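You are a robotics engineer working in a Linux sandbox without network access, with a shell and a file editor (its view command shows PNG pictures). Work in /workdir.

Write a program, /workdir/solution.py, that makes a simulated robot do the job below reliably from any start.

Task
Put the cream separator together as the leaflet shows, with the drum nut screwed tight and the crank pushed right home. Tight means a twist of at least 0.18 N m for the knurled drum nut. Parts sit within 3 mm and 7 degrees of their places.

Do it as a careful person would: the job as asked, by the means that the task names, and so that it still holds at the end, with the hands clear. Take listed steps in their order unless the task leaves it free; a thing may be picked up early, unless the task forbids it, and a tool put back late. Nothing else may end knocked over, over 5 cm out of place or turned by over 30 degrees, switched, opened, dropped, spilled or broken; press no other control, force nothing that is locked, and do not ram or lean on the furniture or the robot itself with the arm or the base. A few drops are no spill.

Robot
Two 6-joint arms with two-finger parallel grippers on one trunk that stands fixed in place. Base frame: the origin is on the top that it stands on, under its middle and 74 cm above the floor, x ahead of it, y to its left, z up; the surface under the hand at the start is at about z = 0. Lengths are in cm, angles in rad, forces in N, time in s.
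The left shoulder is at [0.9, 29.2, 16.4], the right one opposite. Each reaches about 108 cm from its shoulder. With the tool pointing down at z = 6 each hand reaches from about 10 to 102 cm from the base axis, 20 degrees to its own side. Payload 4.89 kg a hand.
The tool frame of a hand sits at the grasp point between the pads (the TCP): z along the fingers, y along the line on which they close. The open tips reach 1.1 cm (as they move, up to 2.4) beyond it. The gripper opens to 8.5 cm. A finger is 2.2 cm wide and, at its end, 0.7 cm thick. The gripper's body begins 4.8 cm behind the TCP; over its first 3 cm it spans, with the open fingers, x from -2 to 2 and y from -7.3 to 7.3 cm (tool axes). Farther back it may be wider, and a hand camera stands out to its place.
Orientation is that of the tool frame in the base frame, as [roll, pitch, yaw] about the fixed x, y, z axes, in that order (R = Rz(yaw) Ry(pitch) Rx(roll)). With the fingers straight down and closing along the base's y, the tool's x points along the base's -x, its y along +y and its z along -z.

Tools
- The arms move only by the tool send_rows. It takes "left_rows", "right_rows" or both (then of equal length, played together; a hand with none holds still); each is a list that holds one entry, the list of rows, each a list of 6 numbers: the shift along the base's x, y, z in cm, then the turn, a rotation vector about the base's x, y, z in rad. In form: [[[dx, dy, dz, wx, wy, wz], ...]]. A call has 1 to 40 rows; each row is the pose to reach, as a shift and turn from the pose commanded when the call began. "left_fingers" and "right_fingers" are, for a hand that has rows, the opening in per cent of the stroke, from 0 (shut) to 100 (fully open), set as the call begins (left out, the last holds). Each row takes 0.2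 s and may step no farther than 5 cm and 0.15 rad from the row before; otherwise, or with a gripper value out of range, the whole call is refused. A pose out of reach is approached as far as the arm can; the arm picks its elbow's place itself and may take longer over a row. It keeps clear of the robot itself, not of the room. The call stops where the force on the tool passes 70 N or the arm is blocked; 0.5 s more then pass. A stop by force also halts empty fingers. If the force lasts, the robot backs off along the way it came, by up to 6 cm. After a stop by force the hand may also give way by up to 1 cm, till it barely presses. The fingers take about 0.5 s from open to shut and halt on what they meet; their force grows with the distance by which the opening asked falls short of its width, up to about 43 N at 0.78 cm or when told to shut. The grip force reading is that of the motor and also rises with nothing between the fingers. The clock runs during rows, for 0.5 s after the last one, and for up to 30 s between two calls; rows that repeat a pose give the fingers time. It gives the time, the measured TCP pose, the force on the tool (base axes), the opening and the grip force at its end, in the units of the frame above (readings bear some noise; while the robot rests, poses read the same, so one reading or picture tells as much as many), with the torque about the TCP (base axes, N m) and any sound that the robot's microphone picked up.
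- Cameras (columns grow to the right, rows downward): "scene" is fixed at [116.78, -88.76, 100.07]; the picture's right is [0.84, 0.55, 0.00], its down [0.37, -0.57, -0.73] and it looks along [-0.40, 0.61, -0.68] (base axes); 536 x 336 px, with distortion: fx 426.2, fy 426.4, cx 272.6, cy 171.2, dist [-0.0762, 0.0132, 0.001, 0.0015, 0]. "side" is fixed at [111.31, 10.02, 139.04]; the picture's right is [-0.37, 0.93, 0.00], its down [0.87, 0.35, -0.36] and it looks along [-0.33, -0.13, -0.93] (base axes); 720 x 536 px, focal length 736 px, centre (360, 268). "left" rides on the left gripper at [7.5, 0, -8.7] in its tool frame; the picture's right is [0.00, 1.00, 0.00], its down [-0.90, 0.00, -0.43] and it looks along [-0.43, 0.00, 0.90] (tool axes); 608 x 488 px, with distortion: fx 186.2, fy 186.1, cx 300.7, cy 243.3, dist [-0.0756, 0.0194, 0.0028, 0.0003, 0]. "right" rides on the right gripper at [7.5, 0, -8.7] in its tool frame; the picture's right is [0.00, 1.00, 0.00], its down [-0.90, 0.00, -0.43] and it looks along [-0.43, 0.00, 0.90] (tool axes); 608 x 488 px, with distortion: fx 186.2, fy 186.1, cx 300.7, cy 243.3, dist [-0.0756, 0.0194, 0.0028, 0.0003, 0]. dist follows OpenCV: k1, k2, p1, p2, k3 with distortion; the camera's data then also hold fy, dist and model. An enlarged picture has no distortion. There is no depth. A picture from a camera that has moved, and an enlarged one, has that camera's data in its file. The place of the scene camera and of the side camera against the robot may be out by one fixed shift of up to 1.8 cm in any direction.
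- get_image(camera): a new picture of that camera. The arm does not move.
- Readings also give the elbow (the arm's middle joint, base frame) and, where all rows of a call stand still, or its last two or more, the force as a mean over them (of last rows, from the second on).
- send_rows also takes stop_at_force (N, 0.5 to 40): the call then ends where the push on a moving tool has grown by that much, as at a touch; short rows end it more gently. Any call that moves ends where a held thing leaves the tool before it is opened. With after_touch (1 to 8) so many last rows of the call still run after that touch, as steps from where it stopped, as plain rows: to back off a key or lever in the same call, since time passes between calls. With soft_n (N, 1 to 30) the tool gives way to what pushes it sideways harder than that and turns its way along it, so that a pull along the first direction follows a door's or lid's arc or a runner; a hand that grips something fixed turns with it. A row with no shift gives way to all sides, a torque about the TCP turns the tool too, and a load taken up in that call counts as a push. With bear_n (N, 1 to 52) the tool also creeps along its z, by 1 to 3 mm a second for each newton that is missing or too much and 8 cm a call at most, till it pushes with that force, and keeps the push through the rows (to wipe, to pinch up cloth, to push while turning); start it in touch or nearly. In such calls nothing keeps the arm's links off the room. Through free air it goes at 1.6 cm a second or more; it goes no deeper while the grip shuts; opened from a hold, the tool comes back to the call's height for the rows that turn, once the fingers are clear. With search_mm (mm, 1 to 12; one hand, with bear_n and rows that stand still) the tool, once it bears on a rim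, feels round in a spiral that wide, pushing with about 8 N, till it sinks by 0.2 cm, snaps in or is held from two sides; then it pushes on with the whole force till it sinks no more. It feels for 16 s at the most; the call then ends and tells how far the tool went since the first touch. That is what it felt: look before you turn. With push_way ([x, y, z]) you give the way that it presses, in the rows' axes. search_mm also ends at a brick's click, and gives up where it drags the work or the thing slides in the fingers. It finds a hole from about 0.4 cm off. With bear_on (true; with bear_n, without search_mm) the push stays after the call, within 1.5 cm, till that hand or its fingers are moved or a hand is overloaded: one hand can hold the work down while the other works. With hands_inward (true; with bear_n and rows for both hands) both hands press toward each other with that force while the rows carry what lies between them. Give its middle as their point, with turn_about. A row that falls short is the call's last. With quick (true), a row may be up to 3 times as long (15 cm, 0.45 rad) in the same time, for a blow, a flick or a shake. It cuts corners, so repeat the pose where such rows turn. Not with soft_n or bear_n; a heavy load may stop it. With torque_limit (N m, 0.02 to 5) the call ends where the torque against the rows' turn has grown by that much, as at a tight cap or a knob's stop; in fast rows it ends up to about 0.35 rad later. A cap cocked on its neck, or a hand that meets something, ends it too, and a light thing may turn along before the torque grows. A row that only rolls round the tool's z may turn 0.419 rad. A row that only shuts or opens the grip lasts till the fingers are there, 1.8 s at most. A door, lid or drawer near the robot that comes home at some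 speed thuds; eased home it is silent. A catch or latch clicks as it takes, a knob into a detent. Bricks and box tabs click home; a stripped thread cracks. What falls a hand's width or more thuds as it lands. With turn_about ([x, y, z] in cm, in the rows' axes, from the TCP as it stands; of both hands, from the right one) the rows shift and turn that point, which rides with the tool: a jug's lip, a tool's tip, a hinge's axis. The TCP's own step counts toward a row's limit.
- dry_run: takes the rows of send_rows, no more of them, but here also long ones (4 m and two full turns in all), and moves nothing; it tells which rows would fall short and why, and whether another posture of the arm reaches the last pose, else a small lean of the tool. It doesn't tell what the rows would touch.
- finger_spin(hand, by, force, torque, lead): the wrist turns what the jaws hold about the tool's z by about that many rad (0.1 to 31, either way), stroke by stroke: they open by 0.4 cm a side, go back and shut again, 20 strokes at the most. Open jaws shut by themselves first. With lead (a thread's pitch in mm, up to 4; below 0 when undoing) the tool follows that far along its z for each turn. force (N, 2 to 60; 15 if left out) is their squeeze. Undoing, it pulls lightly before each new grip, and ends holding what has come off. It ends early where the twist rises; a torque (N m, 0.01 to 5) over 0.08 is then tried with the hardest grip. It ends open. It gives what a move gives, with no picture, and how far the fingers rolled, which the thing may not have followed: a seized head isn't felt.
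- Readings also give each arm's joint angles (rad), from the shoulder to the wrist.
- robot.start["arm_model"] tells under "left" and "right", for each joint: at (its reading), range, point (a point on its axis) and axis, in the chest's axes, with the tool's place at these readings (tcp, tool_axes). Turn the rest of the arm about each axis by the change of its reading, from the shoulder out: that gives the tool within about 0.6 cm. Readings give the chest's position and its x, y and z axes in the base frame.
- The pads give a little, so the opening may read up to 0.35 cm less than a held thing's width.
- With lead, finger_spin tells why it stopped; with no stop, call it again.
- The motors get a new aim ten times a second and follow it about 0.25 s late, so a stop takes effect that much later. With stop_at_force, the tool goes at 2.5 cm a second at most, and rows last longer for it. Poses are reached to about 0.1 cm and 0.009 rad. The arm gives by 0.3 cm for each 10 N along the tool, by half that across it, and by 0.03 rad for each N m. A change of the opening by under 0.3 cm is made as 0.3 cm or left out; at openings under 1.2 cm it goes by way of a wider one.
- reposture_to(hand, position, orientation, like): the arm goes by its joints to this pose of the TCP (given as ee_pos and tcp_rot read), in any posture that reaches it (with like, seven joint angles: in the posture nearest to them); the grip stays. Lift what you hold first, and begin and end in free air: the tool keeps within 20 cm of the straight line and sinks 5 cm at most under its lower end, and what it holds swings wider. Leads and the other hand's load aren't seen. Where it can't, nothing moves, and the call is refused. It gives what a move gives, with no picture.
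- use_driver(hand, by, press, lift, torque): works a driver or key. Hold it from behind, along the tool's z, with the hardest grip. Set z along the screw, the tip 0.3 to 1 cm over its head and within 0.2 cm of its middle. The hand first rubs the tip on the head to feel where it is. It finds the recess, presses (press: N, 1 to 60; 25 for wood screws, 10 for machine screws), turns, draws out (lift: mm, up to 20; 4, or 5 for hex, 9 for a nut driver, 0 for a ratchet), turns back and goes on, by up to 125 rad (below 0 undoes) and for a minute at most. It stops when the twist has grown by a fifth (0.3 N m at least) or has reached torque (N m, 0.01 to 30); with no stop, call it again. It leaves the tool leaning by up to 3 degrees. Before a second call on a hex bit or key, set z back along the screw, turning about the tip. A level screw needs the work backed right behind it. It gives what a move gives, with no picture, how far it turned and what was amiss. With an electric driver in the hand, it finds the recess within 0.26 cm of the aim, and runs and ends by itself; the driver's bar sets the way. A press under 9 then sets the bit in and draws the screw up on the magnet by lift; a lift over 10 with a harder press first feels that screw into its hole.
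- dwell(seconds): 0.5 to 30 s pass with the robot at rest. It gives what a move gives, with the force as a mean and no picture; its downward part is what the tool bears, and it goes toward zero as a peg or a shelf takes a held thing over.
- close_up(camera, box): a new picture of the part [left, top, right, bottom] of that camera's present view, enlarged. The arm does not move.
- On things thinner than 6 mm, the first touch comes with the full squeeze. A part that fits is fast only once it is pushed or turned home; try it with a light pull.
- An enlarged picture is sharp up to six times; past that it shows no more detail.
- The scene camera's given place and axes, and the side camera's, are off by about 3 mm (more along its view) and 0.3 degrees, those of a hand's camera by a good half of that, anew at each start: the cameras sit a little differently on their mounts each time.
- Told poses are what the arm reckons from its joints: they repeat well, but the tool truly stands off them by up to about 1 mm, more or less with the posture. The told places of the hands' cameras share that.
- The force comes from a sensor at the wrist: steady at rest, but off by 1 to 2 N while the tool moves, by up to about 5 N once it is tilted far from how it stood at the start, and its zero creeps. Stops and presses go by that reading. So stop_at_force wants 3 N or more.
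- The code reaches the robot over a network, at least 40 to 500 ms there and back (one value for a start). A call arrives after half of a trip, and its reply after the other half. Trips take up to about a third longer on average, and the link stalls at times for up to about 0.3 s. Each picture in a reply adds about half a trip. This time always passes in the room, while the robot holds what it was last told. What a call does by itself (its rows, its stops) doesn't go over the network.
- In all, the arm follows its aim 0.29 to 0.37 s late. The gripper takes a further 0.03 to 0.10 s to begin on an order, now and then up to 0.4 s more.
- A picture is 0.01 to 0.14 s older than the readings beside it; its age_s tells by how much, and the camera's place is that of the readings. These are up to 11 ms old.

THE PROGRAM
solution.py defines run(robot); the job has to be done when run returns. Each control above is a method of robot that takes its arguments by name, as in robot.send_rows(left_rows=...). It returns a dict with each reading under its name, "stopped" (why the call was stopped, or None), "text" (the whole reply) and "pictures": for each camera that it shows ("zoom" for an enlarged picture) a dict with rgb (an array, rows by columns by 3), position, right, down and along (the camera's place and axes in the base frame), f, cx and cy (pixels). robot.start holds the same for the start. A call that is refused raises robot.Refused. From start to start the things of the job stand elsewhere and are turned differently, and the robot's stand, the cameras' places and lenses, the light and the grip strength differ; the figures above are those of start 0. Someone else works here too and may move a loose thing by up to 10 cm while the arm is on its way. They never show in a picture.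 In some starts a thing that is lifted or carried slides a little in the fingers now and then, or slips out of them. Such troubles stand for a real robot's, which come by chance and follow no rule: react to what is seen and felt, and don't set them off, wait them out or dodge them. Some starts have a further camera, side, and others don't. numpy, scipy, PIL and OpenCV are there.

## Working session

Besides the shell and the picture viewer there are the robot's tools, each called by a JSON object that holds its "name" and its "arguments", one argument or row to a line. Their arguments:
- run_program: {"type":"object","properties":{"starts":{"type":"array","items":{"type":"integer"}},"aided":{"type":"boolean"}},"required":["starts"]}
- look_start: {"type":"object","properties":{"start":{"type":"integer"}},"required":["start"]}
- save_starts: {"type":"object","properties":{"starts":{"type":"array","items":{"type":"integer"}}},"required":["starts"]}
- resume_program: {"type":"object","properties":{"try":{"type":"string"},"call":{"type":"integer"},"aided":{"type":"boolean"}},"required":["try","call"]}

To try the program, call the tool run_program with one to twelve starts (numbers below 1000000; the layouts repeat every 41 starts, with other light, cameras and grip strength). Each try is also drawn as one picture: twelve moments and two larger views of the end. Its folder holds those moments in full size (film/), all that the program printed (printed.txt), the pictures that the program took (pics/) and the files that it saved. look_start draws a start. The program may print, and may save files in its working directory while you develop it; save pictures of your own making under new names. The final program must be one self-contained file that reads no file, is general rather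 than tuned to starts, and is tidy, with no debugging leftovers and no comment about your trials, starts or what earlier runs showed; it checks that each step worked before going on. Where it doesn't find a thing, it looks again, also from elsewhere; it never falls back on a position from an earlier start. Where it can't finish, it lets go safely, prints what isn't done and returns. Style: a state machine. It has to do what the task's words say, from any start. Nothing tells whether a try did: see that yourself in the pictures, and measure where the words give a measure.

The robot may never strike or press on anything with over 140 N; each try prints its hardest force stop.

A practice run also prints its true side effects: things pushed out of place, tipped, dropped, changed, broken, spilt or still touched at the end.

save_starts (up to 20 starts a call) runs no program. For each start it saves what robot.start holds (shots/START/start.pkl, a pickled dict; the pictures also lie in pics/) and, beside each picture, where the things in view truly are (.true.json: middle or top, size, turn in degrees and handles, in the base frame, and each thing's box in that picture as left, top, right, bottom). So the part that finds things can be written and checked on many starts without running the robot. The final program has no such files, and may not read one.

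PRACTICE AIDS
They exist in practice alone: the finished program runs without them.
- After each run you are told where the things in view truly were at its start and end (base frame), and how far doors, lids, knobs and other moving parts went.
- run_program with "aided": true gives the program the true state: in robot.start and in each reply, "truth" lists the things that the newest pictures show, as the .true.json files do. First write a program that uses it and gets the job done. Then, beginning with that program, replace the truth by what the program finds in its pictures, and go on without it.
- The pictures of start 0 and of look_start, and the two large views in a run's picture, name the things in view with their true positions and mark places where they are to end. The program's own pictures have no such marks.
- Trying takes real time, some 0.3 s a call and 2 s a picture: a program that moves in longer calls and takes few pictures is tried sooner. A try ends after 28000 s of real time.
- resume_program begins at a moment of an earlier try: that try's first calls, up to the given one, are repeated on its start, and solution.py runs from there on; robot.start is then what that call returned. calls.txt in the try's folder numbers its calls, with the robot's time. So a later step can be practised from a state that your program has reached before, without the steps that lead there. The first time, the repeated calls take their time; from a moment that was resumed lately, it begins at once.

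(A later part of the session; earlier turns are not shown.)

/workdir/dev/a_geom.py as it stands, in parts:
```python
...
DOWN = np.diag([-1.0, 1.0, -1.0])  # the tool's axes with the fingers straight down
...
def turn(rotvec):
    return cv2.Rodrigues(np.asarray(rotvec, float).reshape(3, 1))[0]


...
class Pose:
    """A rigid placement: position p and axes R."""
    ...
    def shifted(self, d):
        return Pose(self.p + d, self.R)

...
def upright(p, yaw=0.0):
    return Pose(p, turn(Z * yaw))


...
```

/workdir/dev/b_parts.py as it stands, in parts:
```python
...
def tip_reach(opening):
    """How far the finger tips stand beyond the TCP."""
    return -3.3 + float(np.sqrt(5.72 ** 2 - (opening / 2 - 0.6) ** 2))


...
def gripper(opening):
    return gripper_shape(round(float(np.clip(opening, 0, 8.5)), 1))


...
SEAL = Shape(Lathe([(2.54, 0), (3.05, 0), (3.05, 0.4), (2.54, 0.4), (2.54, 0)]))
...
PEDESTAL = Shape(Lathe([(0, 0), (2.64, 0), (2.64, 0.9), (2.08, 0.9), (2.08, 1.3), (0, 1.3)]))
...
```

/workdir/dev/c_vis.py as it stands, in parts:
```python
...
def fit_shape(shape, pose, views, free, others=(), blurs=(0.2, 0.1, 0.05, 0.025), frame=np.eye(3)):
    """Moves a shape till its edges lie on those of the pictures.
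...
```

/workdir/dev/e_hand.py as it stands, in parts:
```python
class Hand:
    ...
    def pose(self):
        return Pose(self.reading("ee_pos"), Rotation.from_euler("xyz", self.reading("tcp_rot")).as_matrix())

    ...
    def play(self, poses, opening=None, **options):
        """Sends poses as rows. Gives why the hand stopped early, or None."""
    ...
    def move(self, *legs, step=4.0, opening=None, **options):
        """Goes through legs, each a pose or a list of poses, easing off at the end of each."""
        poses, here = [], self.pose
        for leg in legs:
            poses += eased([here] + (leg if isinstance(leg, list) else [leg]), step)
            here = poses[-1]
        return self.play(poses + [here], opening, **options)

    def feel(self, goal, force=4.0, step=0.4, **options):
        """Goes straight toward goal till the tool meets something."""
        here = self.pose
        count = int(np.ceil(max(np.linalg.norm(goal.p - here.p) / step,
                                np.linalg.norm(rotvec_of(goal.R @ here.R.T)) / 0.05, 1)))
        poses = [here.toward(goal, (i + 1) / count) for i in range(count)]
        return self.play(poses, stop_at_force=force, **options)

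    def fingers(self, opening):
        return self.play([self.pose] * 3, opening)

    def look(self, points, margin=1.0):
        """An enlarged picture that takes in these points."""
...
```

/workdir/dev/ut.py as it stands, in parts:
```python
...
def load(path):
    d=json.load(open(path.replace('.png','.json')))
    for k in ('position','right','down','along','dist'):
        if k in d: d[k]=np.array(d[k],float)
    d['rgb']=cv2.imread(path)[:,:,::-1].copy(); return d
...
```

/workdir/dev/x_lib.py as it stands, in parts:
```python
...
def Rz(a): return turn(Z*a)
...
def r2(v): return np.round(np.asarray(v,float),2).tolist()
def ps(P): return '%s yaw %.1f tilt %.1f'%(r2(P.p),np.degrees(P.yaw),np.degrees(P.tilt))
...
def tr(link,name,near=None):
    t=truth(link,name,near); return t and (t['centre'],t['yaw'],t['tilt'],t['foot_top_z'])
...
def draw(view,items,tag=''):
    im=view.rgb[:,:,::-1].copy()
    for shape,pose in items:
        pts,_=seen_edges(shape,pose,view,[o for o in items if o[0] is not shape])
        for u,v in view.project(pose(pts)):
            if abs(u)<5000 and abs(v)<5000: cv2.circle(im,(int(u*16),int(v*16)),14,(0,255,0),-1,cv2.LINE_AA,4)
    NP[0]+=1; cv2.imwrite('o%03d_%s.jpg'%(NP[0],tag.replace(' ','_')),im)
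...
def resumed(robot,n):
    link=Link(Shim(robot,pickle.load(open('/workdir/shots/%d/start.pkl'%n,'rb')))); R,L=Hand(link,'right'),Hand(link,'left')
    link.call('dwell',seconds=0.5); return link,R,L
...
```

```bash
cd /workdir/dev; cat e_hand.py x_lib.py ut.py; cat e9.py
```

```text
class Hand:
    """One arm with its gripper and camera."""

    def __init__(self, link, side):
        self.link, self.side = link, side
        start = link.robot.start
        self.arm = Arm(start, side)
        picture = start["pictures"][side]
        self.lens = float(picture["f"]), np.array([picture["cx"], picture["cy"]]), np.array(picture["rgb"].shape[1::-1])
        self.mount = self.pose.inv() @ View(picture).camera
        self.correction = Pose()
        self.calibrated = False
        self.held = None  # the thing in the fingers
        self.hold = Pose()  # its pose in the tool's frame

    def reading(self, name):
        return np.array(self.link.last[f"{self.side}_{name}"], float)

    @property
    def pose(self):
        return Pose(self.reading("ee_pos"), Rotation.from_euler("xyz", self.reading("tcp_rot")).as_matrix())

    @property
    def joints(self):
        return self.reading("joint angles")[Arm.JOINTS]

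    @property
    def opening(self):
        return float(self.reading("gripper_width"))

    @property
    def force(self):
        return self.reading("mean force" if f"{self.side}_mean force" in self.link.last else "contact_force")

    @property
    def camera(self):
        return self.pose @ self.mount @ self.correction

    def play(self, poses, opening=None, **options):
        """Sends poses as rows. Gives why the hand stopped early, or None."""
        if opening is not None:
            options[f"{self.side}_fingers"] = float(np.clip(opening / 8.5 * 100, 0, 100))
        start = self.pose
        while poses:
            rows, before = [], start
            for pose in poses[:40]:
                w = rotvec_of(pose.R @ start.R.T)
                if rows and np.linalg.norm(w) > 2.9:
                    break
                rows.append([float(v) for v in np.r_[pose.p - start.p, w]])
                before = pose
            stopped = self.link.call("send_rows", **{f"{self.side}_rows": [rows]}, **options)["stopped"]
            if stopped:
                return stopped
            poses, start = poses[len(rows):], before
        return None

    def move(self, *legs, step=4.0, opening=None, **options):
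        """Goes through legs, each a pose or a list of poses, easing off at the end of each."""
        poses, here = [], self.pose
        for leg in legs:
            poses += eased([here] + (leg if isinstance(leg, list) else [leg]), step)
            here = poses[-1]
        return self.play(poses + [here], opening, **options)

    def feel(self, goal, force=4.0, step=0.4, **options):
        """Goes straight toward goal till the tool meets something."""
        here = self.pose
        count = int(np.ceil(max(np.linalg.norm(goal.p - here.p) / step,
                                np.linalg.norm(rotvec_of(goal.R @ here.R.T)) / 0.05, 1)))
        poses = [here.toward(goal, (i + 1) / count) for i in range(count)]
        return self.play(poses, stop_at_force=force, **options)

    def fingers(self, opening):
        return self.play([self.pose] * 3, opening)

    def look(self, points, margin=1.0):
        """An enlarged picture that takes in these points."""
        f, centre, size = self.lens
        q = self.camera.inv()(np.atleast_2d(points))
        depth = np.maximum(q[:, 2:], 3.0)
        pixels, pad = centre + f * q[:, :2] / depth, f * margin / depth
        low, high = np.clip((pixels - pad).min(axis=0), 0, size), np.clip((pixels + pad).max(axis=0), 0, size)
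        half = size / 2 * np.clip(((high - low) / size).max(), 1 / 6, 1)
        middle = np.clip((low + high) / 2, half, size - half)
        box = [int(round(v)) for v in np.r_[middle - half, middle + half]]
        view = View(self.link.call("close_up", camera=self.side, box=box)["pictures"]["zoom"], self.correction)
        view.blinds = [(gripper(self.opening), self.pose)]
        return view


def eased(path, step, turn_step=0.13):
    """Poses for rows along a path, with short rows at both ends."""
    lengths = [max(np.linalg.norm(b.p - a.p) / step, np.linalg.norm(rotvec_of(b.R @ a.R.T)) / turn_step, 1e-6)
               for a, b in zip(path, path[1:])]
    marks = np.r_[0, np.cumsum(lengths)]
    for count in range(1, 400):
        speeds = np.minimum(np.minimum(np.arange(count) + 1, count - np.arange(count)) * 0.34, 1)
        if speeds.sum() >= marks[-1]:
            break
    poses = []
    for mark in np.cumsum(speeds) / speeds.sum() * marks[-1]:
        i = min(np.searchsorted(marks, mark), len(lengths)) - 1
        poses.append(path[i].toward(path[i + 1], (mark - marks[i]) / lengths[i]))
    return poses


class Link:
    """The connection to the robot; keeps the newest readings."""

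    def __init__(self, robot):
        self.robot, self.last = robot, robot.start

    def call(self, control, **arguments):
        reply = getattr(self.robot, control)(**arguments)
        self.last = reply if "left_ee_pos" in reply else {**self.last, **reply}
        return reply


# ---- experiment helpers
import pickle, time
def Rz(a): return turn(Z*a)
def tool_at(p,yaw=0.0): return Pose(p,Rz(yaw)@DOWN)
def r2(v): return np.round(np.asarray(v,float),2).tolist()
def ps(P): return '%s yaw %.1f tilt %.1f'%(r2(P.p),np.degrees(P.yaw),np.degrees(P.tilt))
def show(h,tag=''):
    r=h.link.last
    print(tag,'t',r['clock'],r2(h.pose.p),'F',r2(h.force),'T',r2(h.reading('torque')),'w',h.opening,r[h.side+'_finger_force'])
    for l in r['text'].split('\n'):
        if not l.startswith(('clock','left_','right_','chest')) and 'joints allow' not in l and 'changed by as much as was asked' not in l: print('     >',l[:400])
def truth(link,name,near=None):
    T=[t for t in link.last.get('truth',[]) if t['name']==name]
    if near is not None: T.sort(key=lambda t:np.hypot(t['centre'][0]-near[0],t['centre'][1]-near[1]))
    return T[0] if T else None
def tr(link,name,near=None):
    t=truth(link,name,near); return t and (t['centre'],t['yaw'],t['tilt'],t['foot_top_z'])
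NP=[0]
def draw(view,items,tag=''):
    im=view.rgb[:,:,::-1].copy()
    for shape,pose in items:
        pts,_=seen_edges(shape,pose,view,[o for o in items if o[0] is not shape])
        for u,v in view.project(pose(pts)):
            if abs(u)<5000 and abs(v)<5000: cv2.circle(im,(int(u*16),int(v*16)),14,(0,255,0),-1,cv2.LINE_AA,4)
    NP[0]+=1; cv2.imwrite('o%03d_%s.jpg'%(NP[0],tag.replace(' ','_')),im)
def look_at(h,shape,pose,margin=1.0): return h.look(pose(shape.points[::7]),margin)
def view_pose(h,P,dist,yaw,tilt):
    R=Rz(yaw)@turn(-Y*(tilt-0.449))@DOWN
    return Pose(np.array(P,float)-R@h.mount.axis*dist-R@h.mount.p,R)
def calib(h,stand,yaws=(-2.0,0,2.0),zs=(15,27)):
    vs=[]
    for i,z in enumerate(zs):
        for yaw in (yaws if i%2==0 else yaws[::-1]):
            h.move(tool_at([*stand.p[:2],z],yaw),opening=8.5); vs.append(look_at(h,STAND,stand,0.5))
    stand,c=calibrate(STAND,stand,vs); h.correction=h.correction@c
    print(h.side,'calib',r2(c.p),r2(np.degrees(rotvec_of(c.R))),'stand',ps(stand),[r2(fit_shape(STAND,stand,[v],[.3,.3,.3,0,0,.02]).pose.p-stand.p) for v in vs])
    return stand
class Shim:
    def __init__(s,robot,start): s.r=robot; s.start=start; s.Refused=robot.Refused
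    def __getattr__(s,k): return getattr(s.r,k)
def resumed(robot,n):
    link=Link(Shim(robot,pickle.load(open('/workdir/shots/%d/start.pkl'%n,'rb')))); R,L=Hand(link,'right'),Hand(link,'left')
    link.call('dwell',seconds=0.5); return link,R,L
def pick(h,shape,pose,name,w,tip,clear=1.5,yaw=0,free=(.4,.4,.03,0,0,0),up=4,close=0,hi=24,quiet=False):
    top=pose(shape.points)[:,2].max()
    g=lambda z:tool_at([*pose.p[:2],z+tip_reach(w)],yaw)
    h.move(tool_at([*h.pose.p[:2],max(h.pose.p[2],hi)],h.pose.yaw-np.pi),g(hi-2),g(top+2),opening=min(w+clear,8.5))
    v=look_at(h,shape,pose); f=fit_shape(shape,pose,[v],free,blurs=(.4,.2,.1,.05,.025)); print(name,'seen',ps(f.pose),'%.2f'%f.support,tr(h.link,name,pose.p)); pose=f.pose
    draw(v,[(shape,pose)],name+' pick')
    h.move(g(top+.7)); s=h.feel(g(pose.p[2]+tip),step=.5); 
    if s: show(h,'touch')
    h.fingers(close); show(h,'grip'); h.hold=h.pose.inv()@pose
    if h.move(h.pose.shifted(Z*up),step=1.5): show(h,'lift')
    return pose
def inhand(h,shape,name,free=(.2,.2,.1,.05,.05,.05)):
    P=h.pose@h.hold; v=look_at(h,shape,P,.7); f=fit_shape(shape,P,[v],free)
    draw(v,[(shape,f.pose)],name+' held'); d=f.pose.p-P.p
    print(name,'held d',r2(d),'tilt %.1f'%np.degrees(f.pose.tilt),'%.2f'%f.support,tr(h.link,name,P.p),'est',r2(f.pose.p)); h.hold=h.pose.inv()@f.pose
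def put_at(h,P): return P@h.hold.inv()
def level_over(h,xy,z,yaw=None):
    P=h.pose@h.hold; R=swing(P.axis,Z)@P.R
    if yaw is not None: R=Rz(wrap(yaw-(h.pose.yaw-np.pi)))@R
    return put_at(h,Pose([xy[0],xy[1],z],R))
def carry(h,S,z,yaw=None):
    G=level_over(h,S,z,yaw)
    if h.move(Pose([*h.pose.p[:2],max(G.p[2],h.pose.p[2])],h.pose.R),G,step=3): show(h,'carry')
import json,glob,cv2,numpy as np,sys,os
def load(path):
    d=json.load(open(path.replace('.png','.json')))
    for k in ('position','right','down','along','dist'):
        if k in d: d[k]=np.array(d[k],float)
    d['rgb']=cv2.imread(path)[:,:,::-1].copy(); return d
def montage(ims,cols,size=None):
    if size: ims=[cv2.resize(i,size,interpolation=cv2.INTER_AREA) for i in ims]
    H=max(i.shape[0] for i in ims); W=max(i.shape[1] for i in ims)
    rows=(len(ims)+cols-1)//cols
    o=np.zeros((rows*H,cols*W,3),np.uint8)
    for k,i in enumerate(ims):
        if i.ndim==2: i=cv2.cvtColor(i,cv2.COLOR_GRAY2BGR)
        o[k//cols*H:k//cols*H+i.shape[0],k%cols*W:k%cols*W+i.shape[1]]=i
    return o
if __name__=='__main__':
    out=sys.argv[1]; cols=int(sys.argv[2]); sc=float(sys.argv[3]); ims=[]
    for f in sys.argv[4:]:
        i=cv2.imread(f); i=cv2.resize(i,None,fx=sc,fy=sc,interpolation=cv2.INTER_AREA if sc<1 else cv2.INTER_CUBIC)
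        cv2.putText(i,os.path.basename(f)[:-4],(3,14),0,0.45,(0,255,255),1); ims.append(i)
    cv2.imwrite(out,montage(ims,cols))
def ray(p,u,v):
    d=p['along']+p['right']*(u-p['cx'])/p['f']+p['down']*(v-p['cy'])/p['f']; return d/np.linalg.norm(d)
def tri(*a):
    A=np.zeros((3,3)); b=np.zeros(3)
    for p,u,v in a:
        d=ray(p,u,v); M=np.eye(3)-np.outer(d,d); A+=M; b+=M@p['position']
    return np.linalg.solve(A,b)
def onz(p,u,v,z):
    d=ray(p,u,v); return p['position']+d*(z-p['position'][2])/d[2]
def lib(*files):
    ns={}
    exec(compile('\n'.join(open('/workdir/dev/'+f).read() for f in files),'/workdir/dev/_all.py','exec'),ns)
    open('/workdir/dev/_all.py','w').write('\n'.join(open('/workdir/dev/'+f).read() for f in files))
    return ns
def overlay(view,items,others=(),up=1,col=(0,255,0),step=None):
    im=cv2.resize(view.rgb[:,:,::-1],None,fx=up,fy=up,interpolation=cv2.INTER_CUBIC)
    for shape,pose in items:
        pts,_=shape.edges(pose,view.eye,step or max(6/view.scale(pose(shape.middle)),0.12),[o for o in others if o[0] is not shape])
        for u,v in view.project(pose(pts)):
            if abs(u)<5000 and abs(v)<5000: cv2.circle(im,(int(((u+.5)*up-.5)*16),int(((v+.5)*up-.5)*16)),16,col,-1,cv2.LINE_AA,4)
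    return im
def run(robot):
    link,R,L=resumed(robot,0); h=R
    R.correction=Pose([-0.048,0.05,0],turn([0.00482,-0.00025,-0.00012])); S=np.array([50.38,10.19,0])
    C=np.array([39.4,-30.2,0])
    def st(tag):
        R.look([C+Z*2.5],4); print(tag,r2(R.pose.p),'tip %.2f'%(R.pose.p[2]-tip_reach(R.opening)),'w',R.opening,link.last['right_finger_force'],'F',r2(R.force),tr(link,'drum seal'),link.last['stopped'])
    R.fingers(0); st('grip')
    R.feel(R.pose.shifted(X*0.8),force=3,step=.1); st('side')
    R.play([R.pose.shifted(X*0.05)]*2); st('side')
    for k in range(7):
        R.play([R.pose.shifted(Z*.1)]*2); st(k)
        if R.opening<4.5: break
    if R.opening<3.5: R.play([R.pose.shifted(Z*0.3*i) for i in (1,2,3,4,5,5)]); st('up')
```

View /workdir/pics/leaflet0.png

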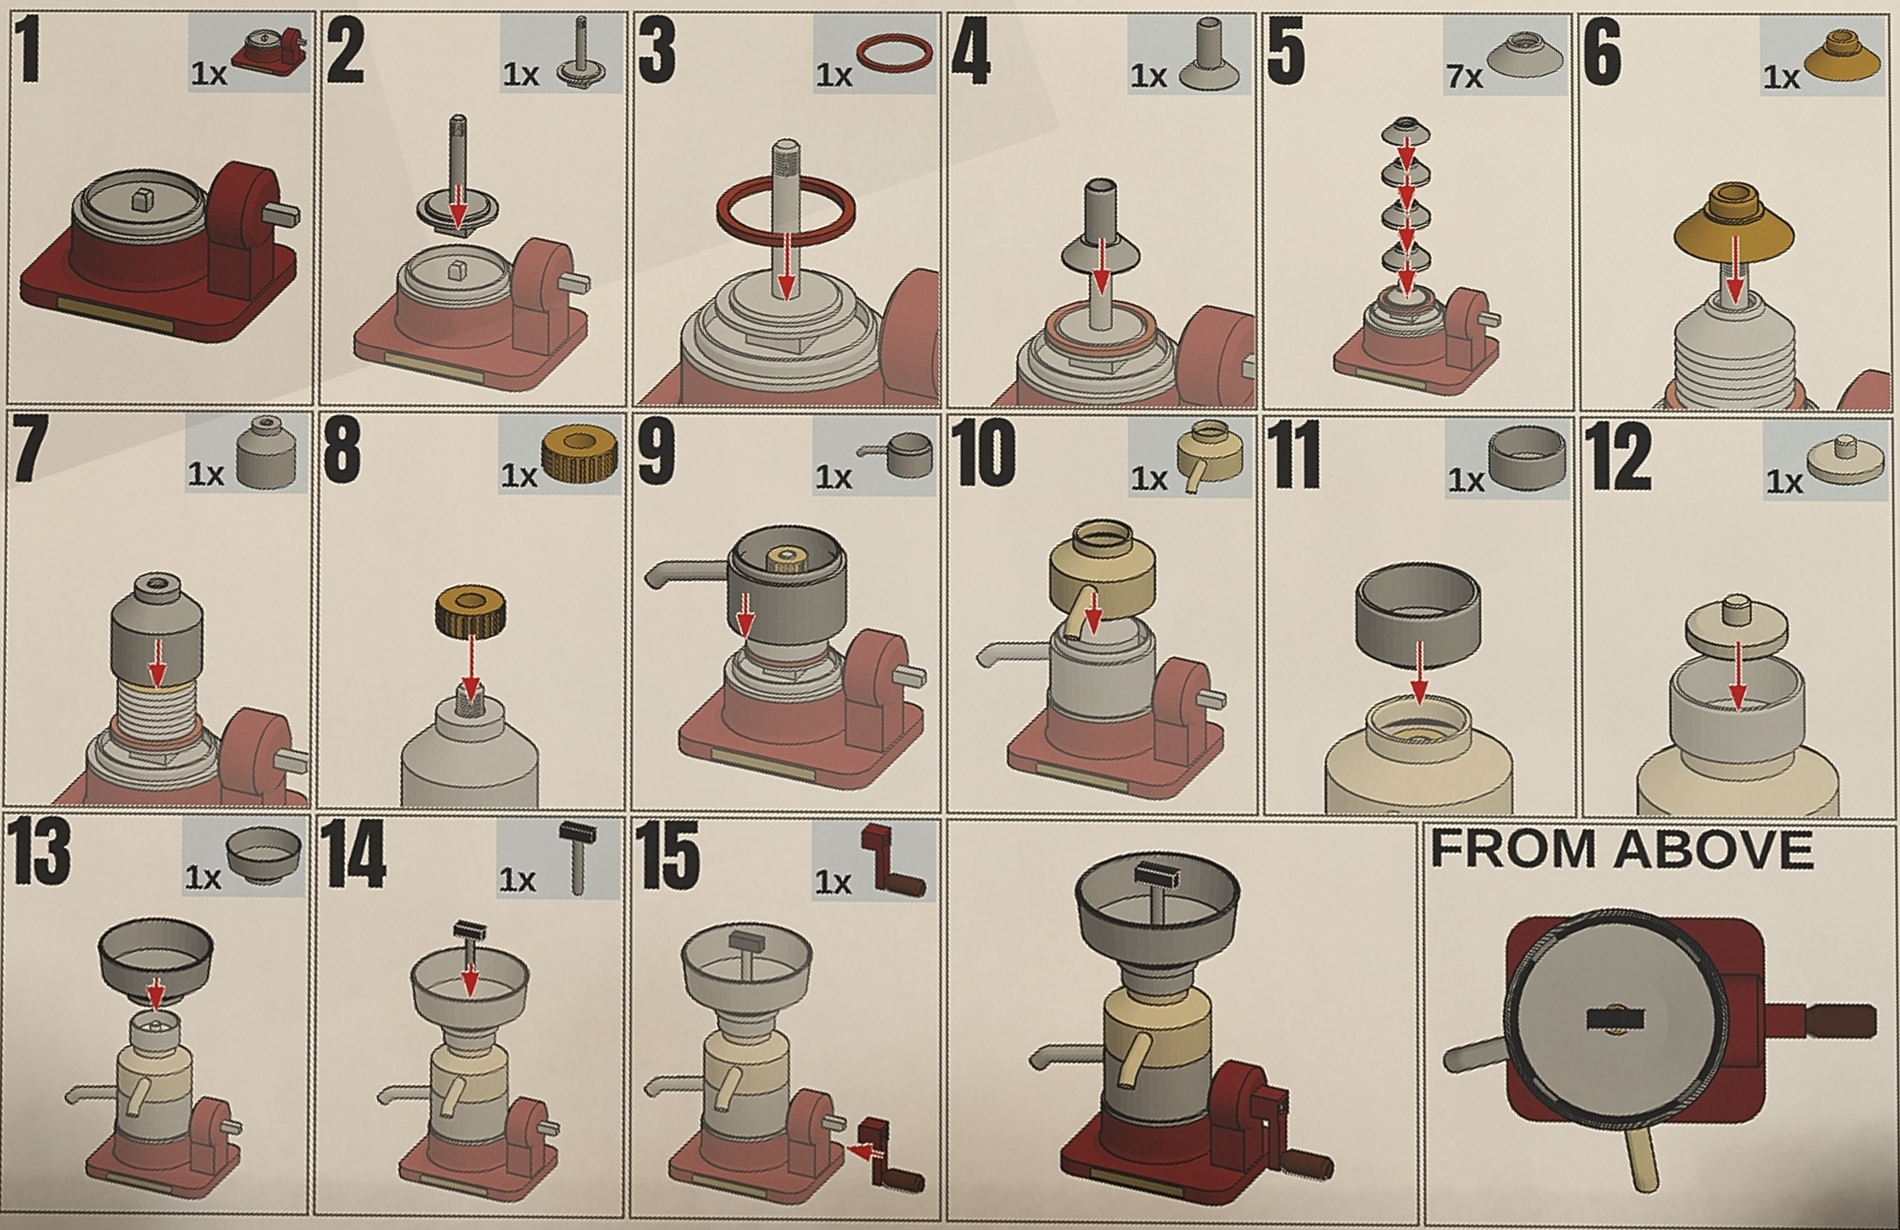

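```bash
cd /workdir; ls; ls tries 2>/dev/null; ls pics; cat dev/e7.py dev/e8.py; cat shots/0/pics/*scene*.true.json | python3 -c "
import json,sys
d=json.load(sys.stdin)
for t in d['things']: print({k:v for k,v in t.items() if k!='box'})
"
```

```text
dev
pics
runs
shots
solution.py
start0
leaflet0.png
m.png
m1.png
m2.png
m_side0.png
m_side1.png
ov0.png
ov1.png
ov2.png
ov3.png
ov4.png
def pick(h,shape,pose,name,w,tip,clear=1.5,yaw=0,free=(.4,.4,.03,0,0,0),up=4):
    top=pose(shape.points)[:,2].max()
    g=lambda z:tool_at([*pose.p[:2],z+tip_reach(w)],yaw)
    h.move(tool_at([*h.pose.p[:2],max(h.pose.p[2],24)],h.pose.yaw-np.pi),g(22),g(top+2),opening=w+clear)
    v=look_at(h,shape,pose); f=fit_shape(shape,pose,[v],free,blurs=(.4,.2,.1,.05,.025)); print(name,'seen',ps(f.pose),'%.2f'%f.support,tr(h.link,name,pose.p)); pose=f.pose
    draw(v,[(shape,pose)],name+' pick')
    h.move(g(top+1)); s=h.feel(g(pose.p[2]+tip),step=.5); 
    if s: show(h,'touch')
    h.fingers(0); show(h,'grip'); h.hold=h.pose.inv()@pose
    h.move(h.pose.shifted(Z*up),step=1.5)
    return pose
def inhand(h,shape,name,extra=()):
    P=h.pose@h.hold; v=look_at(h,shape,P,.7); f=fit_shape(shape,P,[v],(.2,.2,.1,.05,.05,.05))
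    draw(v,[(shape,f.pose)],name+' held'); d=f.pose.p-P.p
    print(name,'held d',r2(d),'tilt %.1f'%np.degrees(f.pose.tilt),'%.2f'%f.support,tr(h.link,name,P.p),'est',r2(f.pose.p)); h.hold=h.pose.inv()@f.pose
def put_at(h,P): return P@h.hold.inv()
def level_over(h,xy,z,yaw=None):
    P=h.pose@h.hold; R=swing(P.axis,Z)@P.R
    if yaw is not None: R=Rz(wrap(yaw-(h.pose.yaw-np.pi)))@R
    return put_at(h,Pose([xy[0],xy[1],z],R))
def run(robot):
    link=Link(robot); R,L=Hand(link,'right'),Hand(link,'left'); h=R
    T={t['name']:t for t in robot.start['truth']}; t=T['separator stand']; a=np.radians(t['yaw'])
    stand=upright(np.r_[t['centre'][:2],0]-2.3*level(a),a)
    L.move(tool_at([50,42,36]))
    R.move(tool_at([*stand.p[:2],30]))
    stand=calib(R,stand); R.move(tool_at([*stand.p[:2],27]))
    S=stand.p
    L.move(view_pose(L,S+Z*11,24,-1.2,1.25))
    c=T['drum bottom']['centre']
    R.move(tool_at([c[0],c[1],24])); R.look([c],8); c=truth(link,'drum bottom')['centre']
    pick(R,DRUM,upright([c[0],c[1],0]),'drum bottom',1.2,6.8,2.5,up=12)
    R.move(level_over(R,S,12)); inhand(R,DRUM,'drum bottom')
    R.move(level_over(R,S,7.5)); inhand(R,DRUM,'drum bottom'); L.look([S+Z*7],4)
    s=R.feel(level_over(R,S,5.2),step=.2); show(R,'down'); print((R.pose@R.hold).p); L.look([S+Z*7],4); print(tr(link,'drum bottom'))
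    pickle.dump((stand,R.correction,R.hold),open('/workdir/dev/st7.pkl','wb')) if 0 else print('STATE',stand.p.tolist(),stand.yaw,R.correction.p.tolist(),rotvec_of(R.correction.R).tolist())
    for k in range(3):
        P=R.pose; s=R.play([P.turned(Rz(0.04*(i+1))) for i in range(14)],bear_n=6,torque_limit=0.12); show(R,'turn'); print(ps(R.pose@R.hold)); L.look([S+Z*7],4); print(tr(link,'drum bottom'))
        if (R.pose@R.hold).p[2]<6.2: break
    R.feel(R.pose.shifted(-Z*1.5),step=.2); show(R,'seat'); print(ps(R.pose@R.hold))
    R.fingers(3); R.move(R.pose.shifted(Z*6)); L.look([S+Z*9],6); print(tr(link,'drum bottom'),tr(link,'separator stand'))
def run(robot):
    link,R,L=resumed(robot,0); h=R
    R.correction=Pose([-0.048,0.05,0],turn([0.00482,-0.00025,-0.00012])); S=np.array([50.38,10.19,0])
    R.move(tool_at([*S[:2],20]),opening=5); R.feel(tool_at([*S[:2],7.5])); show(R,'palm')
    R.play([R.pose]*8,bear_n=25); show(R,'press'); L.look([S+Z*9],6); print(tr(link,'drum bottom'))
    R.move(tool_at([*S[:2],22]))
    pick(R,SEAL,upright([39.4,-30.2,1.7]),'drum seal',6.1,-0.2,1.2,up=3); show(R,'up')
    carry(R,S,16.5); R.look([S+Z*16.5],5); print(tr(link,'drum seal'))
    R.feel(level_over(R,S,7.7)); show(R,'down'); print(ps(R.pose@R.hold)); L.look([S+Z*9],5); print(tr(link,'drum seal'))
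    R.fingers(7); show(R,'open'); L.look([S+Z*9],5); print(tr(link,'drum seal'))
    R.move(tool_at([*S[:2],20])); R.look([S+Z*8],4); print(tr(link,'drum seal'))
{'name': 'separator stand', 'centre': [50.5, 7.9, 5.2], 'size': [17.6, 12.4, 10.3], 'yaw': -86.0, 'tilt': 0, 'foot_top_z': [0.0, 10.3]}
{'name': 'drum bottom', 'centre': [29.4, -34.7, 4.9], 'size': [6.2, 6.0, 9.8], 'yaw': 5.0, 'tilt': 0, 'foot_top_z': [0.0, 9.8]}
{'name': 'drum seal', 'centre': [39.4, -30.2, 1.9], 'size': [6.1, 6.1, 0.4], 'yaw': 90.0, 'tilt': 0, 'foot_top_z': [1.7, 2.1]}
{'name': 'milk distributor', 'centre': [39.4, -21.8, 3.1], 'size': [4.3, 4.3, 4.6], 'yaw': 90.0, 'tilt': 0, 'foot_top_z': [0.8, 5.4]}
{'name': 'cone disc', 'centre': [69.4, -41.7, 1.3], 'size': [5.2, 5.2, 1.6], 'yaw': -25.0, 'tilt': 12, 'foot_top_z': [0.0, 2.6]}
{'name': 'cone disc', 'centre': [64.6, -30.2, 2.5], 'size': [5.2, 5.2, 1.6], 'yaw': 90.0, 'tilt': 0, 'foot_top_z': [1.7, 3.3]}
{'name': 'cone disc', 'centre': [64.6, -21.8, 2.5], 'size': [5.2, 5.2, 1.6], 'yaw': 90.0, 'tilt': 0, 'foot_top_z': [1.7, 3.3]}
{'name': 'cone disc', 'centre': [63.3, -3.6, 0.8], 'size': [5.2, 5.2, 1.6], 'yaw': 178.0, 'tilt': 0, 'foot_top_z': [0.0, 1.6]}
{'name': 'cone disc', 'centre': [60.8, -42.4, 1.6], 'size': [5.2, 5.2, 1.6], 'yaw': 70.0, 'tilt': 0, 'foot_top_z': [0.8, 2.4]}
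{'name': 'cone disc', 'centre': [56.2, -30.2, 2.5], 'size': [5.2, 5.2, 1.6], 'yaw': 90.0, 'tilt': 0, 'foot_top_z': [1.7, 3.3]}
{'name': 'cone disc', 'centre': [56.2, -21.8, 2.5], 'size': [5.2, 5.2, 1.6], 'yaw': 90.0, 'tilt': 0, 'foot_top_z': [1.7, 3.3]}
{'name': 'brass cone', 'centre': [66.8, 5.6, 1.1], 'size': [5.2, 5.2, 2.2], 'yaw': 143.0, 'tilt': 0, 'foot_top_z': [0.0, 2.2]}
{'name': 'drum hood', 'centre': [39.4, -13.4, 4.0], 'size': [6.0, 6.0, 6.3], 'yaw': 90.0, 'tilt': 0, 'foot_top_z': [0.8, 7.1]}
{'name': 'milk float', 'centre': [47.5, -27.5, 1.8], 'size': [4.4, 4.3, 2.0], 'yaw': -82.0, 'tilt': 0, 'foot_top_z': [0.8, 2.8]}
{'name': 'milk stopper', 'centre': [47.8, -21.8, 4.6], 'size': [3.4, 1.2, 7.5], 'yaw': 90.0, 'tilt': 0, 'foot_top_z': [0.8, 8.3]}
{'name': 'separator crank', 'centre': [47.9, -13.5, 1.8], 'size': [6.6, 2.0, 7.0], 'yaw': 90.0, 'tilt': 90, 'foot_top_z': [0.8, 2.8]}
```

```bash
cd /workdir; ls runs; ls runs/015_start0 runs/015_start0/pics | head -40
```

```text
003_start0
004_start0
005_start0
006_start0
007_start0
008_start0
009_start0
009_start13
009_start23
010_start0
011_start13
012_start0
013_start0
014_start0
015_start0
runs/015_start0:
calls.txt
film
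film.png
pics
printed.txt
solution.py

runs/015_start0/pics:
061_zoom.json
061_zoom.png
063_zoom.json
063_zoom.png
066_zoom.json
066_zoom.png
068_zoom.json
068_zoom.png
070_zoom.json
070_zoom.png
073_zoom.json
073_zoom.png
```

View /workdir/start0/pics/000_side.png

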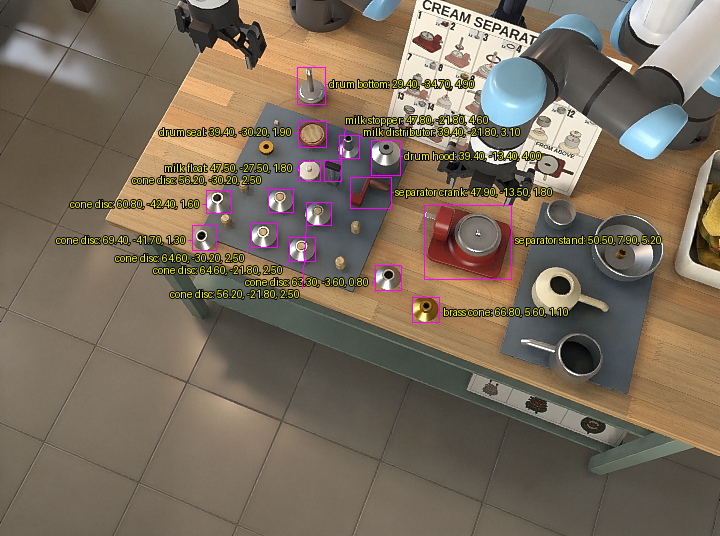

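```bash
cd /workdir; cat runs/015_start0/printed.txt | head -20; echo; cat runs/014_start0/printed.txt | head -30; echo; cat runs/013_start0/printed.txt | head -30; echo; cat runs/010_start0/printed.txt | grep -i -A3 seal | head -40; python3 dev/ut.py pics/m.png 3 0.7 runs/015_start0/pics/061_zoom.png runs/015_start0/pics/063_zoom.png runs/015_start0/pics/066_zoom.png runs/015_start0/pics/068_zoom.png runs/015_start0/pics/070_zoom.png runs/015_start0/pics/073_zoom.png
```

```text
grip [39.44, -30.18, 3.59] tip 1.72 w 6.09 42.6 F [-0.09, 0.07, 0.29] ([39.4, -30.2, 1.9], 90.0, 0, [1.7, 2.1]) None
side [39.86, -30.2, 3.6] tip 1.73 w 6.09 43.0 F [-0.2, -0.2, 0.2] ([39.8, -30.2, 1.9], 90.0, 0, [1.7, 2.1]) None
side [39.85, -30.2, 3.6] tip 1.73 w 6.09 43.0 F [-0.1, -0.4, 0.2] ([39.8, -30.2, 1.9], 90.0, 0, [1.7, 2.1]) None
0 [39.84, -30.21, 3.7] tip 1.83 w 6.09 43.1 F [-0.2, 0.0, 0.0] ([39.8, -30.2, 2.0], 90.0, 0, [1.8, 2.2]) None
1 [39.9, -30.14, 3.8] tip 1.93 w 6.09 43.1 F [-1.5, -0.5, -0.6] ([39.9, -30.1, 2.1], 90.0, 0, [1.9, 2.3]) None
2 [39.89, -30.19, 3.89] tip 1.70 w 4.41 42.1 F [-0.1, 1.7, 0.2] ([39.7, -29.3, 1.8], 89.0, 16, [0.6, 3.0]) None

-- 1.75 0
grip tip 1.73 w 6.09 43.1 Fz 0.39 ([39.4, -30.2, 1.9], 90.0, 0, [1.7, 2.1]) None
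0 tip 1.84 w 6.09 42.8 Fz 0.3 ([39.4, -30.2, 2.0], 90.0, 0, [1.8, 2.2]) None
1 tip 1.71 w 4.41 39.3 Fz 2.1 ([40.3, -26.7, 1.7], 166.0, 15, [0.8, 2.7]) None
up tip 3.22 w 4.41 41.5 Fz -7.6 ([40.3, -26.7, 3.2], 166.0, 16, [2.0, 4.4]) None
down tip 2.09 w 0.73 42.4 Fz 11.4 ([39.4, -27.6, 2.2], -177.0, 8, [1.5, 2.8]) None
open tip 3.11 w 7.28 0.0 Fz 0.02 ([39.5, -27.7, 1.8], -176.0, 16, [0.7, 2.9]) None

palm t 85.5 [50.41, 10.15, 10.78] F [-0.4, -0.7, 0.9] T [0.06, -0.01, 0.0] w 5.0 0.0
press t 87.9 [50.52, 10.23, 10.78] F [-3.43, -4.24, 21.42] T [0.25, -0.13, -0.02] w 5.0 0.1
([50.4, 10.2, 10.7], 7.0, 1, [5.8, 15.6])
drum seal seen [39.39, -30.22, 1.69] yaw 0.0 tilt 0.0 0.72 ([39.4, -30.2, 1.9], 90.0, 0, [1.7, 2.1])
grip t 100.6 [39.39, -30.23, 3.42] F [-0.27, -0.15, 0.25] T [0.05, -0.06, 0.01] w 6.09 42.5
lift t 102.0 [39.31, -30.22, 6.08] F [-0.2, -0.2, 0.0] T [0.03, -0.03, 0.0] w 0.0 34.2
     > stopped in row 4 (right hand): the held thing left the tool; the commanded pose is now the measured one
up t 102.0 [39.31, -30.22, 6.08] F [-0.2, -0.2, 0.0] T [0.03, -0.03, 0.0] w 0.0 34.2
     > stopped in row 4 (right hand): the held thing left the tool; the commanded pose is now the measured one
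([39.5, -29.9, 1.8], 92.0, 16, [0.6, 3.1])
down t 109.3 [50.38, 10.19, 17.97] F [-0.6, -0.7, 3.1] T [0.04, -0.03, 0.01] w 0.0 34.7
[50.38, 10.2, 16.24] yaw -0.0 tilt 0.1
([39.5, -29.9, 1.8], 92.0, 16, [0.6, 3.1])
open t 111.7 [50.38, 10.19, 17.96] F [0.02, -0.39, 0.26] T [0.04, 0.01, 0.02] w 7.03 0.1
([39.5, -29.9, 1.8], 92.0, 16, [0.6, 3.1])
([39.5, -29.9, 1.8], 92.0, 16, [0.6, 3.1])

{'name': 'drum seal', 'centre': [39.4, -30.2, 1.9], 'size': [6.1, 6.1, 0.4], 'yaw': 90.0, 'tilt': 0, 'foot_top_z': [1.7, 2.1]}
grip 5.9 t 19.6 right [39.4, -30.2, 3.68] [3.138, 0.0, 3.138] F [-0.48, -0.02, 0.22] T [0.02, -0.06, 0.01] w 6.09 4.3 cmd [ 39.4  -30.2    3.65] 
up t 21.2 right [39.4, -30.22, 4.18] [3.138, 0.0, 3.138] F [-0.37, -0.06, -0.17] T [-0.03, -0.02, 0.0] w 5.92 0.0 cmd [ 39.4  -30.22   4.18] STOP
     > stopped in row 5 (right hand): the held thing left the tool; the commanded pose is now the measured one
--
{'name': 'drum seal', 'centre': [39.4, -30.2, 1.9], 'size': [6.1, 6.1, 0.4], 'yaw': 90.0, 'tilt': 0, 'foot_top_z': [1.7, 2.1]}
up t 25.8 right [39.35, -30.2, 15.65] [3.138, 0.0, 3.138] F [-0.41, -0.06, 0.22] T [0.03, -0.01, -0.01] w 5.92 0.0 cmd [ 39.4  -30.22  15.68] 
{'name': 'drum seal', 'centre': [39.4, -30.2, 1.9], 'size': [6.1, 6.1, 0.4], 'yaw': 90.0, 'tilt': 0, 'foot_top_z': [1.7, 2.1]}
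down t 31.6 right [39.41, -30.21, 3.93] [3.138, 0.0, 3.138] F [-0.2, 0.2, 1.3] T [-0.01, -0.01, 0.0] w 5.92 0.9 cmd [ 39.41 -30.21   3.93] STOP
{'name': 'drum seal', 'centre': [39.4, -30.2, 1.9], 'size': [6.1, 6.1, 0.4], 'yaw': 90.0, 'tilt': 0, 'foot_top_z': [1.7, 2.1]}
grip 5.6 t 39.5 right [39.36, -30.15, 3.63] [3.138, 0.0, 3.138] F [0.07, -0.22, 0.38] T [0.01, 0.05, 0.01] w 6.09 16.4 cmd [ 39.4  -30.2    3.65] 
up t 41.4 right [39.38, -30.21, 4.14] [3.138, 0.0, 3.138] F [-0.17, -0.22, -0.12] T [0.04, 0.0, 0.01] w 5.56 0.0 cmd [ 39.38 -30.21   4.14] STOP
     > stopped in row 5 (right hand): the held thing left the tool; the commanded pose is now the measured one
--
{'name': 'drum seal', 'centre': [39.4, -30.2, 1.9], 'size': [6.1, 6.1, 0.4], 'yaw': 90.0, 'tilt': 0, 'foot_top_z': [1.7, 2.1]}
up t 46.0 right [39.36, -30.18, 15.67] [3.138, 0.0, 3.138] F [-0.6, -0.02, 0.02] T [-0.01, -0.03, 0.0] w 5.56 0.0 cmd [ 39.38 -30.21  15.64] 
{'name': 'drum seal', 'centre': [39.4, -30.2, 1.9], 'size': [6.1, 6.1, 0.4], 'yaw': 90.0, 'tilt': 0, 'foot_top_z': [1.7, 2.1]}
down t 51.8 right [39.42, -30.2, 4.06] [3.14, 0.0, 3.138] F [-0.1, 0.3, 1.4] T [0.01, -0.02, 0.01] w 5.56 0.0 cmd [ 39.42 -30.2    4.06] STOP
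{'name': 'drum seal', 'centre': [39.4, -30.2, 1.9], 'size': [6.1, 6.1, 0.4], 'yaw': 90.0, 'tilt': 0, 'foot_top_z': [1.7, 2.1]}
grip 5.0 t 59.8 right [39.39, -30.18, 3.68] [3.138, 0.0, 3.138] F [-0.09, 0.04, 0.96] T [0.0, -0.03, 0.02] w 6.09 35.4 cmd [ 39.4  -30.2    3.65] 
up t 61.9 right [39.4, -30.21, 4.19] [3.14, 0.0, 3.138] F [-0.39, 0.0, 1.14] T [-0.09, 0.0, -0.02] w 4.87 0.4 cmd [ 39.4  -30.21   4.19] STOP
     > stopped in row 5 (right hand): the held thing left the tool; the commanded pose is now the measured one
--
{'name': 'drum seal', 'centre': [39.4, -30.2, 1.9], 'size': [6.1, 6.1, 0.4], 'yaw': 90.0, 'tilt': 0, 'foot_top_z': [1.7, 2.1]}
up t 66.5 right [39.32, -30.18, 15.7] [3.14, 0.0, 3.138] F [-0.46, -0.11, 0.38] T [0.05, 0.03, 0.0] w 4.87 0.0 cmd [ 39.4  -30.21  15.69] 
{'name': 'drum seal', 'centre': [39.4, -30.2, 1.9], 'size': [6.1, 6.1, 0.4], 'yaw': 90.0, 'tilt': 0, 'foot_top_z': [1.7, 2.1]}
down t 72.3 right [39.39, -30.21, 4.2] [3.14, 0.0, 3.138] F [-0.2, 0.3, 1.5] T [-0.04, -0.03, 0.01] w 4.87 0.2 cmd [ 39.39 -30.21   4.2 ] STOP
{'name': 'drum seal', 'centre': [39.4, -30.2, 1.9], 'size': [6.1, 6.1, 0.4], 'yaw': 90.0, 'tilt': 0, 'foot_top_z': [1.7, 2.1]}
grip 0 t 80.2 right [39.44, -30.19, 3.66] [3.14, 0.0, 3.138] F [-0.02, -0.04, 0.35] T [0.05, -0.03, 0.01] w 6.09 42.8 cmd [ 39.4  -30.2    3.65] 
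up t 82.3 right [39.39, -30.2, 4.48] [-3.141, 0.002, 3.138] F [-1.74, -0.23, 7.13] T [-0.05, 0.06, 0.03] w 2.8 42.9 cmd [ 39.4  -30.2    4.15] 
up t 84.8 right [39.43, -30.2, 5.62] [3.14, 0.002, 3.138] F [-0.42, -0.24, -0.34] T [0.04, -0.05, 0.0] w 2.8 43.6 cmd [ 39.4  -30.2    5.65] 
{'name': 'drum seal', 'centre': [39.3, -30.2, 3.4], 'size': [6.1, 6.1, 0.4], 'yaw': 89.0, 'tilt': 0, 'foot_top_z': [3.2, 3.7]}
up t 86.9 right [39.38, -30.2, 15.63] [3.14, 0.002, 3.138] F [-0.42, -0.13, -0.07] T [0.03, 0.0, 0.0] w 2.8 43.1 cmd [ 39.4  -30.2   15.65] 
{'name': 'drum seal', 'centre': [39.3, -30.2, 13.5], 'size': [6.1, 6.1, 0.4], 'yaw': 89.0, 'tilt': 0, 'foot_top_z': [13.2, 13.7]}
down t 92.5 right [39.4, -30.17, 4.46] [3.14, 0.002, 3.138] F [0.0, -0.3, 1.3] T [0.03, -0.04, 0.02] w 2.8 42.8 cmd [ 39.4  -30.17   4.46] STOP
```

View /workdir/pics/m.png

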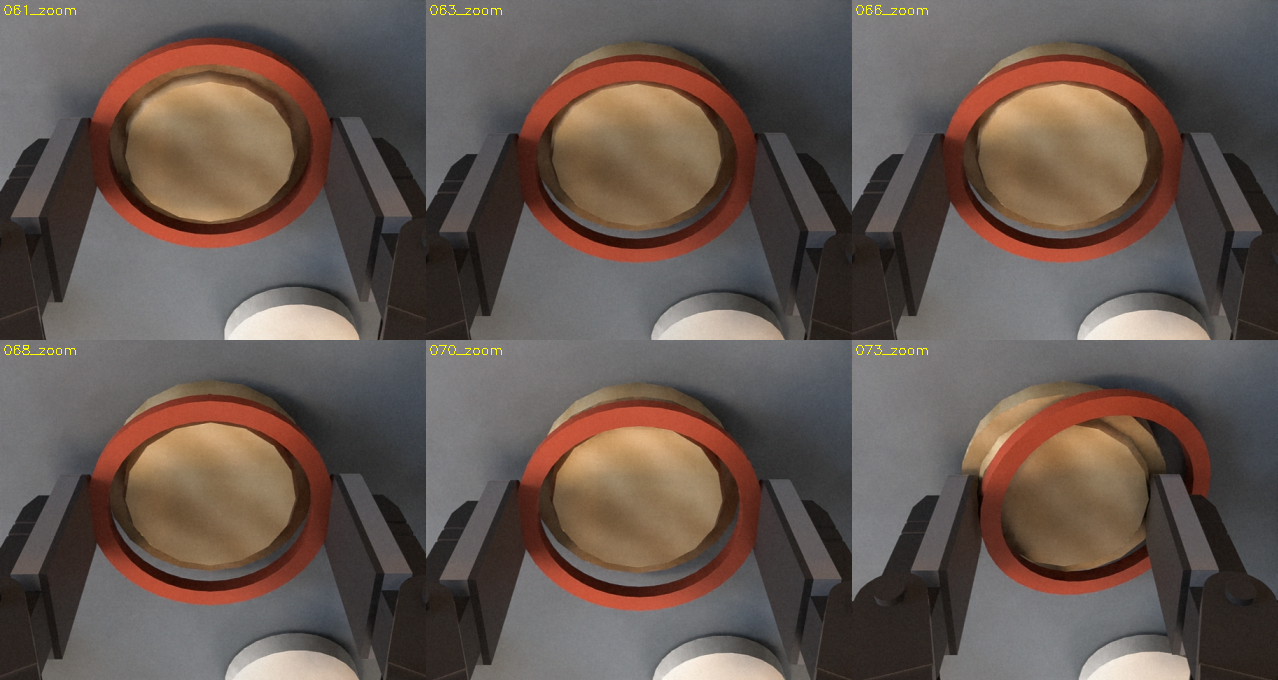

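```bash
cd /workdir/dev; cat > e10.py <<'EOF'
def settle(h,G,n=2):
    for k in range(n):
        if np.linalg.norm(h.pose.p-G.p)<0.025: break
        h.play([G]*2)
def run(robot):
    link,R,L=resumed(robot,0); h=R
    R.correction=Pose([-0.048,0.05,0],turn([0.00482,-0.00025,-0.00012])); S=np.array([50.38,10.19,0])
    C=np.array([39.4,-30.2,0])
    def st(tag):
        R.look([C+Z*2.5],4); print(tag,r2(R.pose.p),'w',R.opening,link.last['right_finger_force'],'F',r2(R.force),tr(link,'drum seal'),link.last['stopped'])
    R.fingers(5.9); st('grip')
    R.move(R.pose.shifted(X*0.47)); st('side')
    R.fingers(7); st('open')
    R.move(R.pose.shifted(Z*3))
    # closing axis along x, camera toward +y ... tool points toward +y
    Rt=turn(X*np.radians(45))@Rz(-np.pi/2)@DOWN
    print('tool axes',r2(Rt.T))
    w=0.85
    corner=np.array([-1.1,0,tip_reach(w)])
    def at(p): return Pose(np.array(p)-Rt@corner,Rt)
    A=C+X*(0.45+2.8)
    R.move(R.pose.shifted(Z*6),at(A+Z*6),opening=3); R.move(at(A+Z*3.0),opening=w); st('above')
    v=R.look([C+Z*2],4); f=fit_shape(SEAL,upright(C+X*.45+Z*1.7),[v],(.3,.3,0,0,0,0)); g=fit_shape(PEDESTAL,upright(C+Z*.8),[v],(.3,.3,0,0,0,0),others=[(SEAL,f.pose)])
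    draw(v,[(SEAL,f.pose),(PEDESTAL,g.pose),(gripper(R.opening),R.pose)],'above')
    print(ps(f.pose),f.support,ps(g.pose),g.support)
    mid=((f.pose.p[0]+2.52)+(g.pose.p[0]+2.08))/2
    A=np.array([mid+0.35+R.opening/2,f.pose.p[1],0]); print('A',A)
    R.move(at(A+Z*2.4)); settle(R,at(A+Z*2.4)); st('pre')
    R.feel(at(A+Z*1.72),step=.1,force=3); st('down'); print(r2(R.pose(corner)))
    R.fingers(0); st('shut')
    for k in range(3):
        R.move(R.pose.shifted(Z*0.4)); st('up')
    R.move(R.pose.shifted(Z*10)); R.look([R.pose(corner)-X*2.8],4); print(tr(link,'drum seal'),R.opening,r2(R.pose(corner)))
EOF
./mk.sh a_geom.py b_parts.py c_vis.py d_arm.py e_hand.py x_lib.py e10.py
```

```text
(no output)
```

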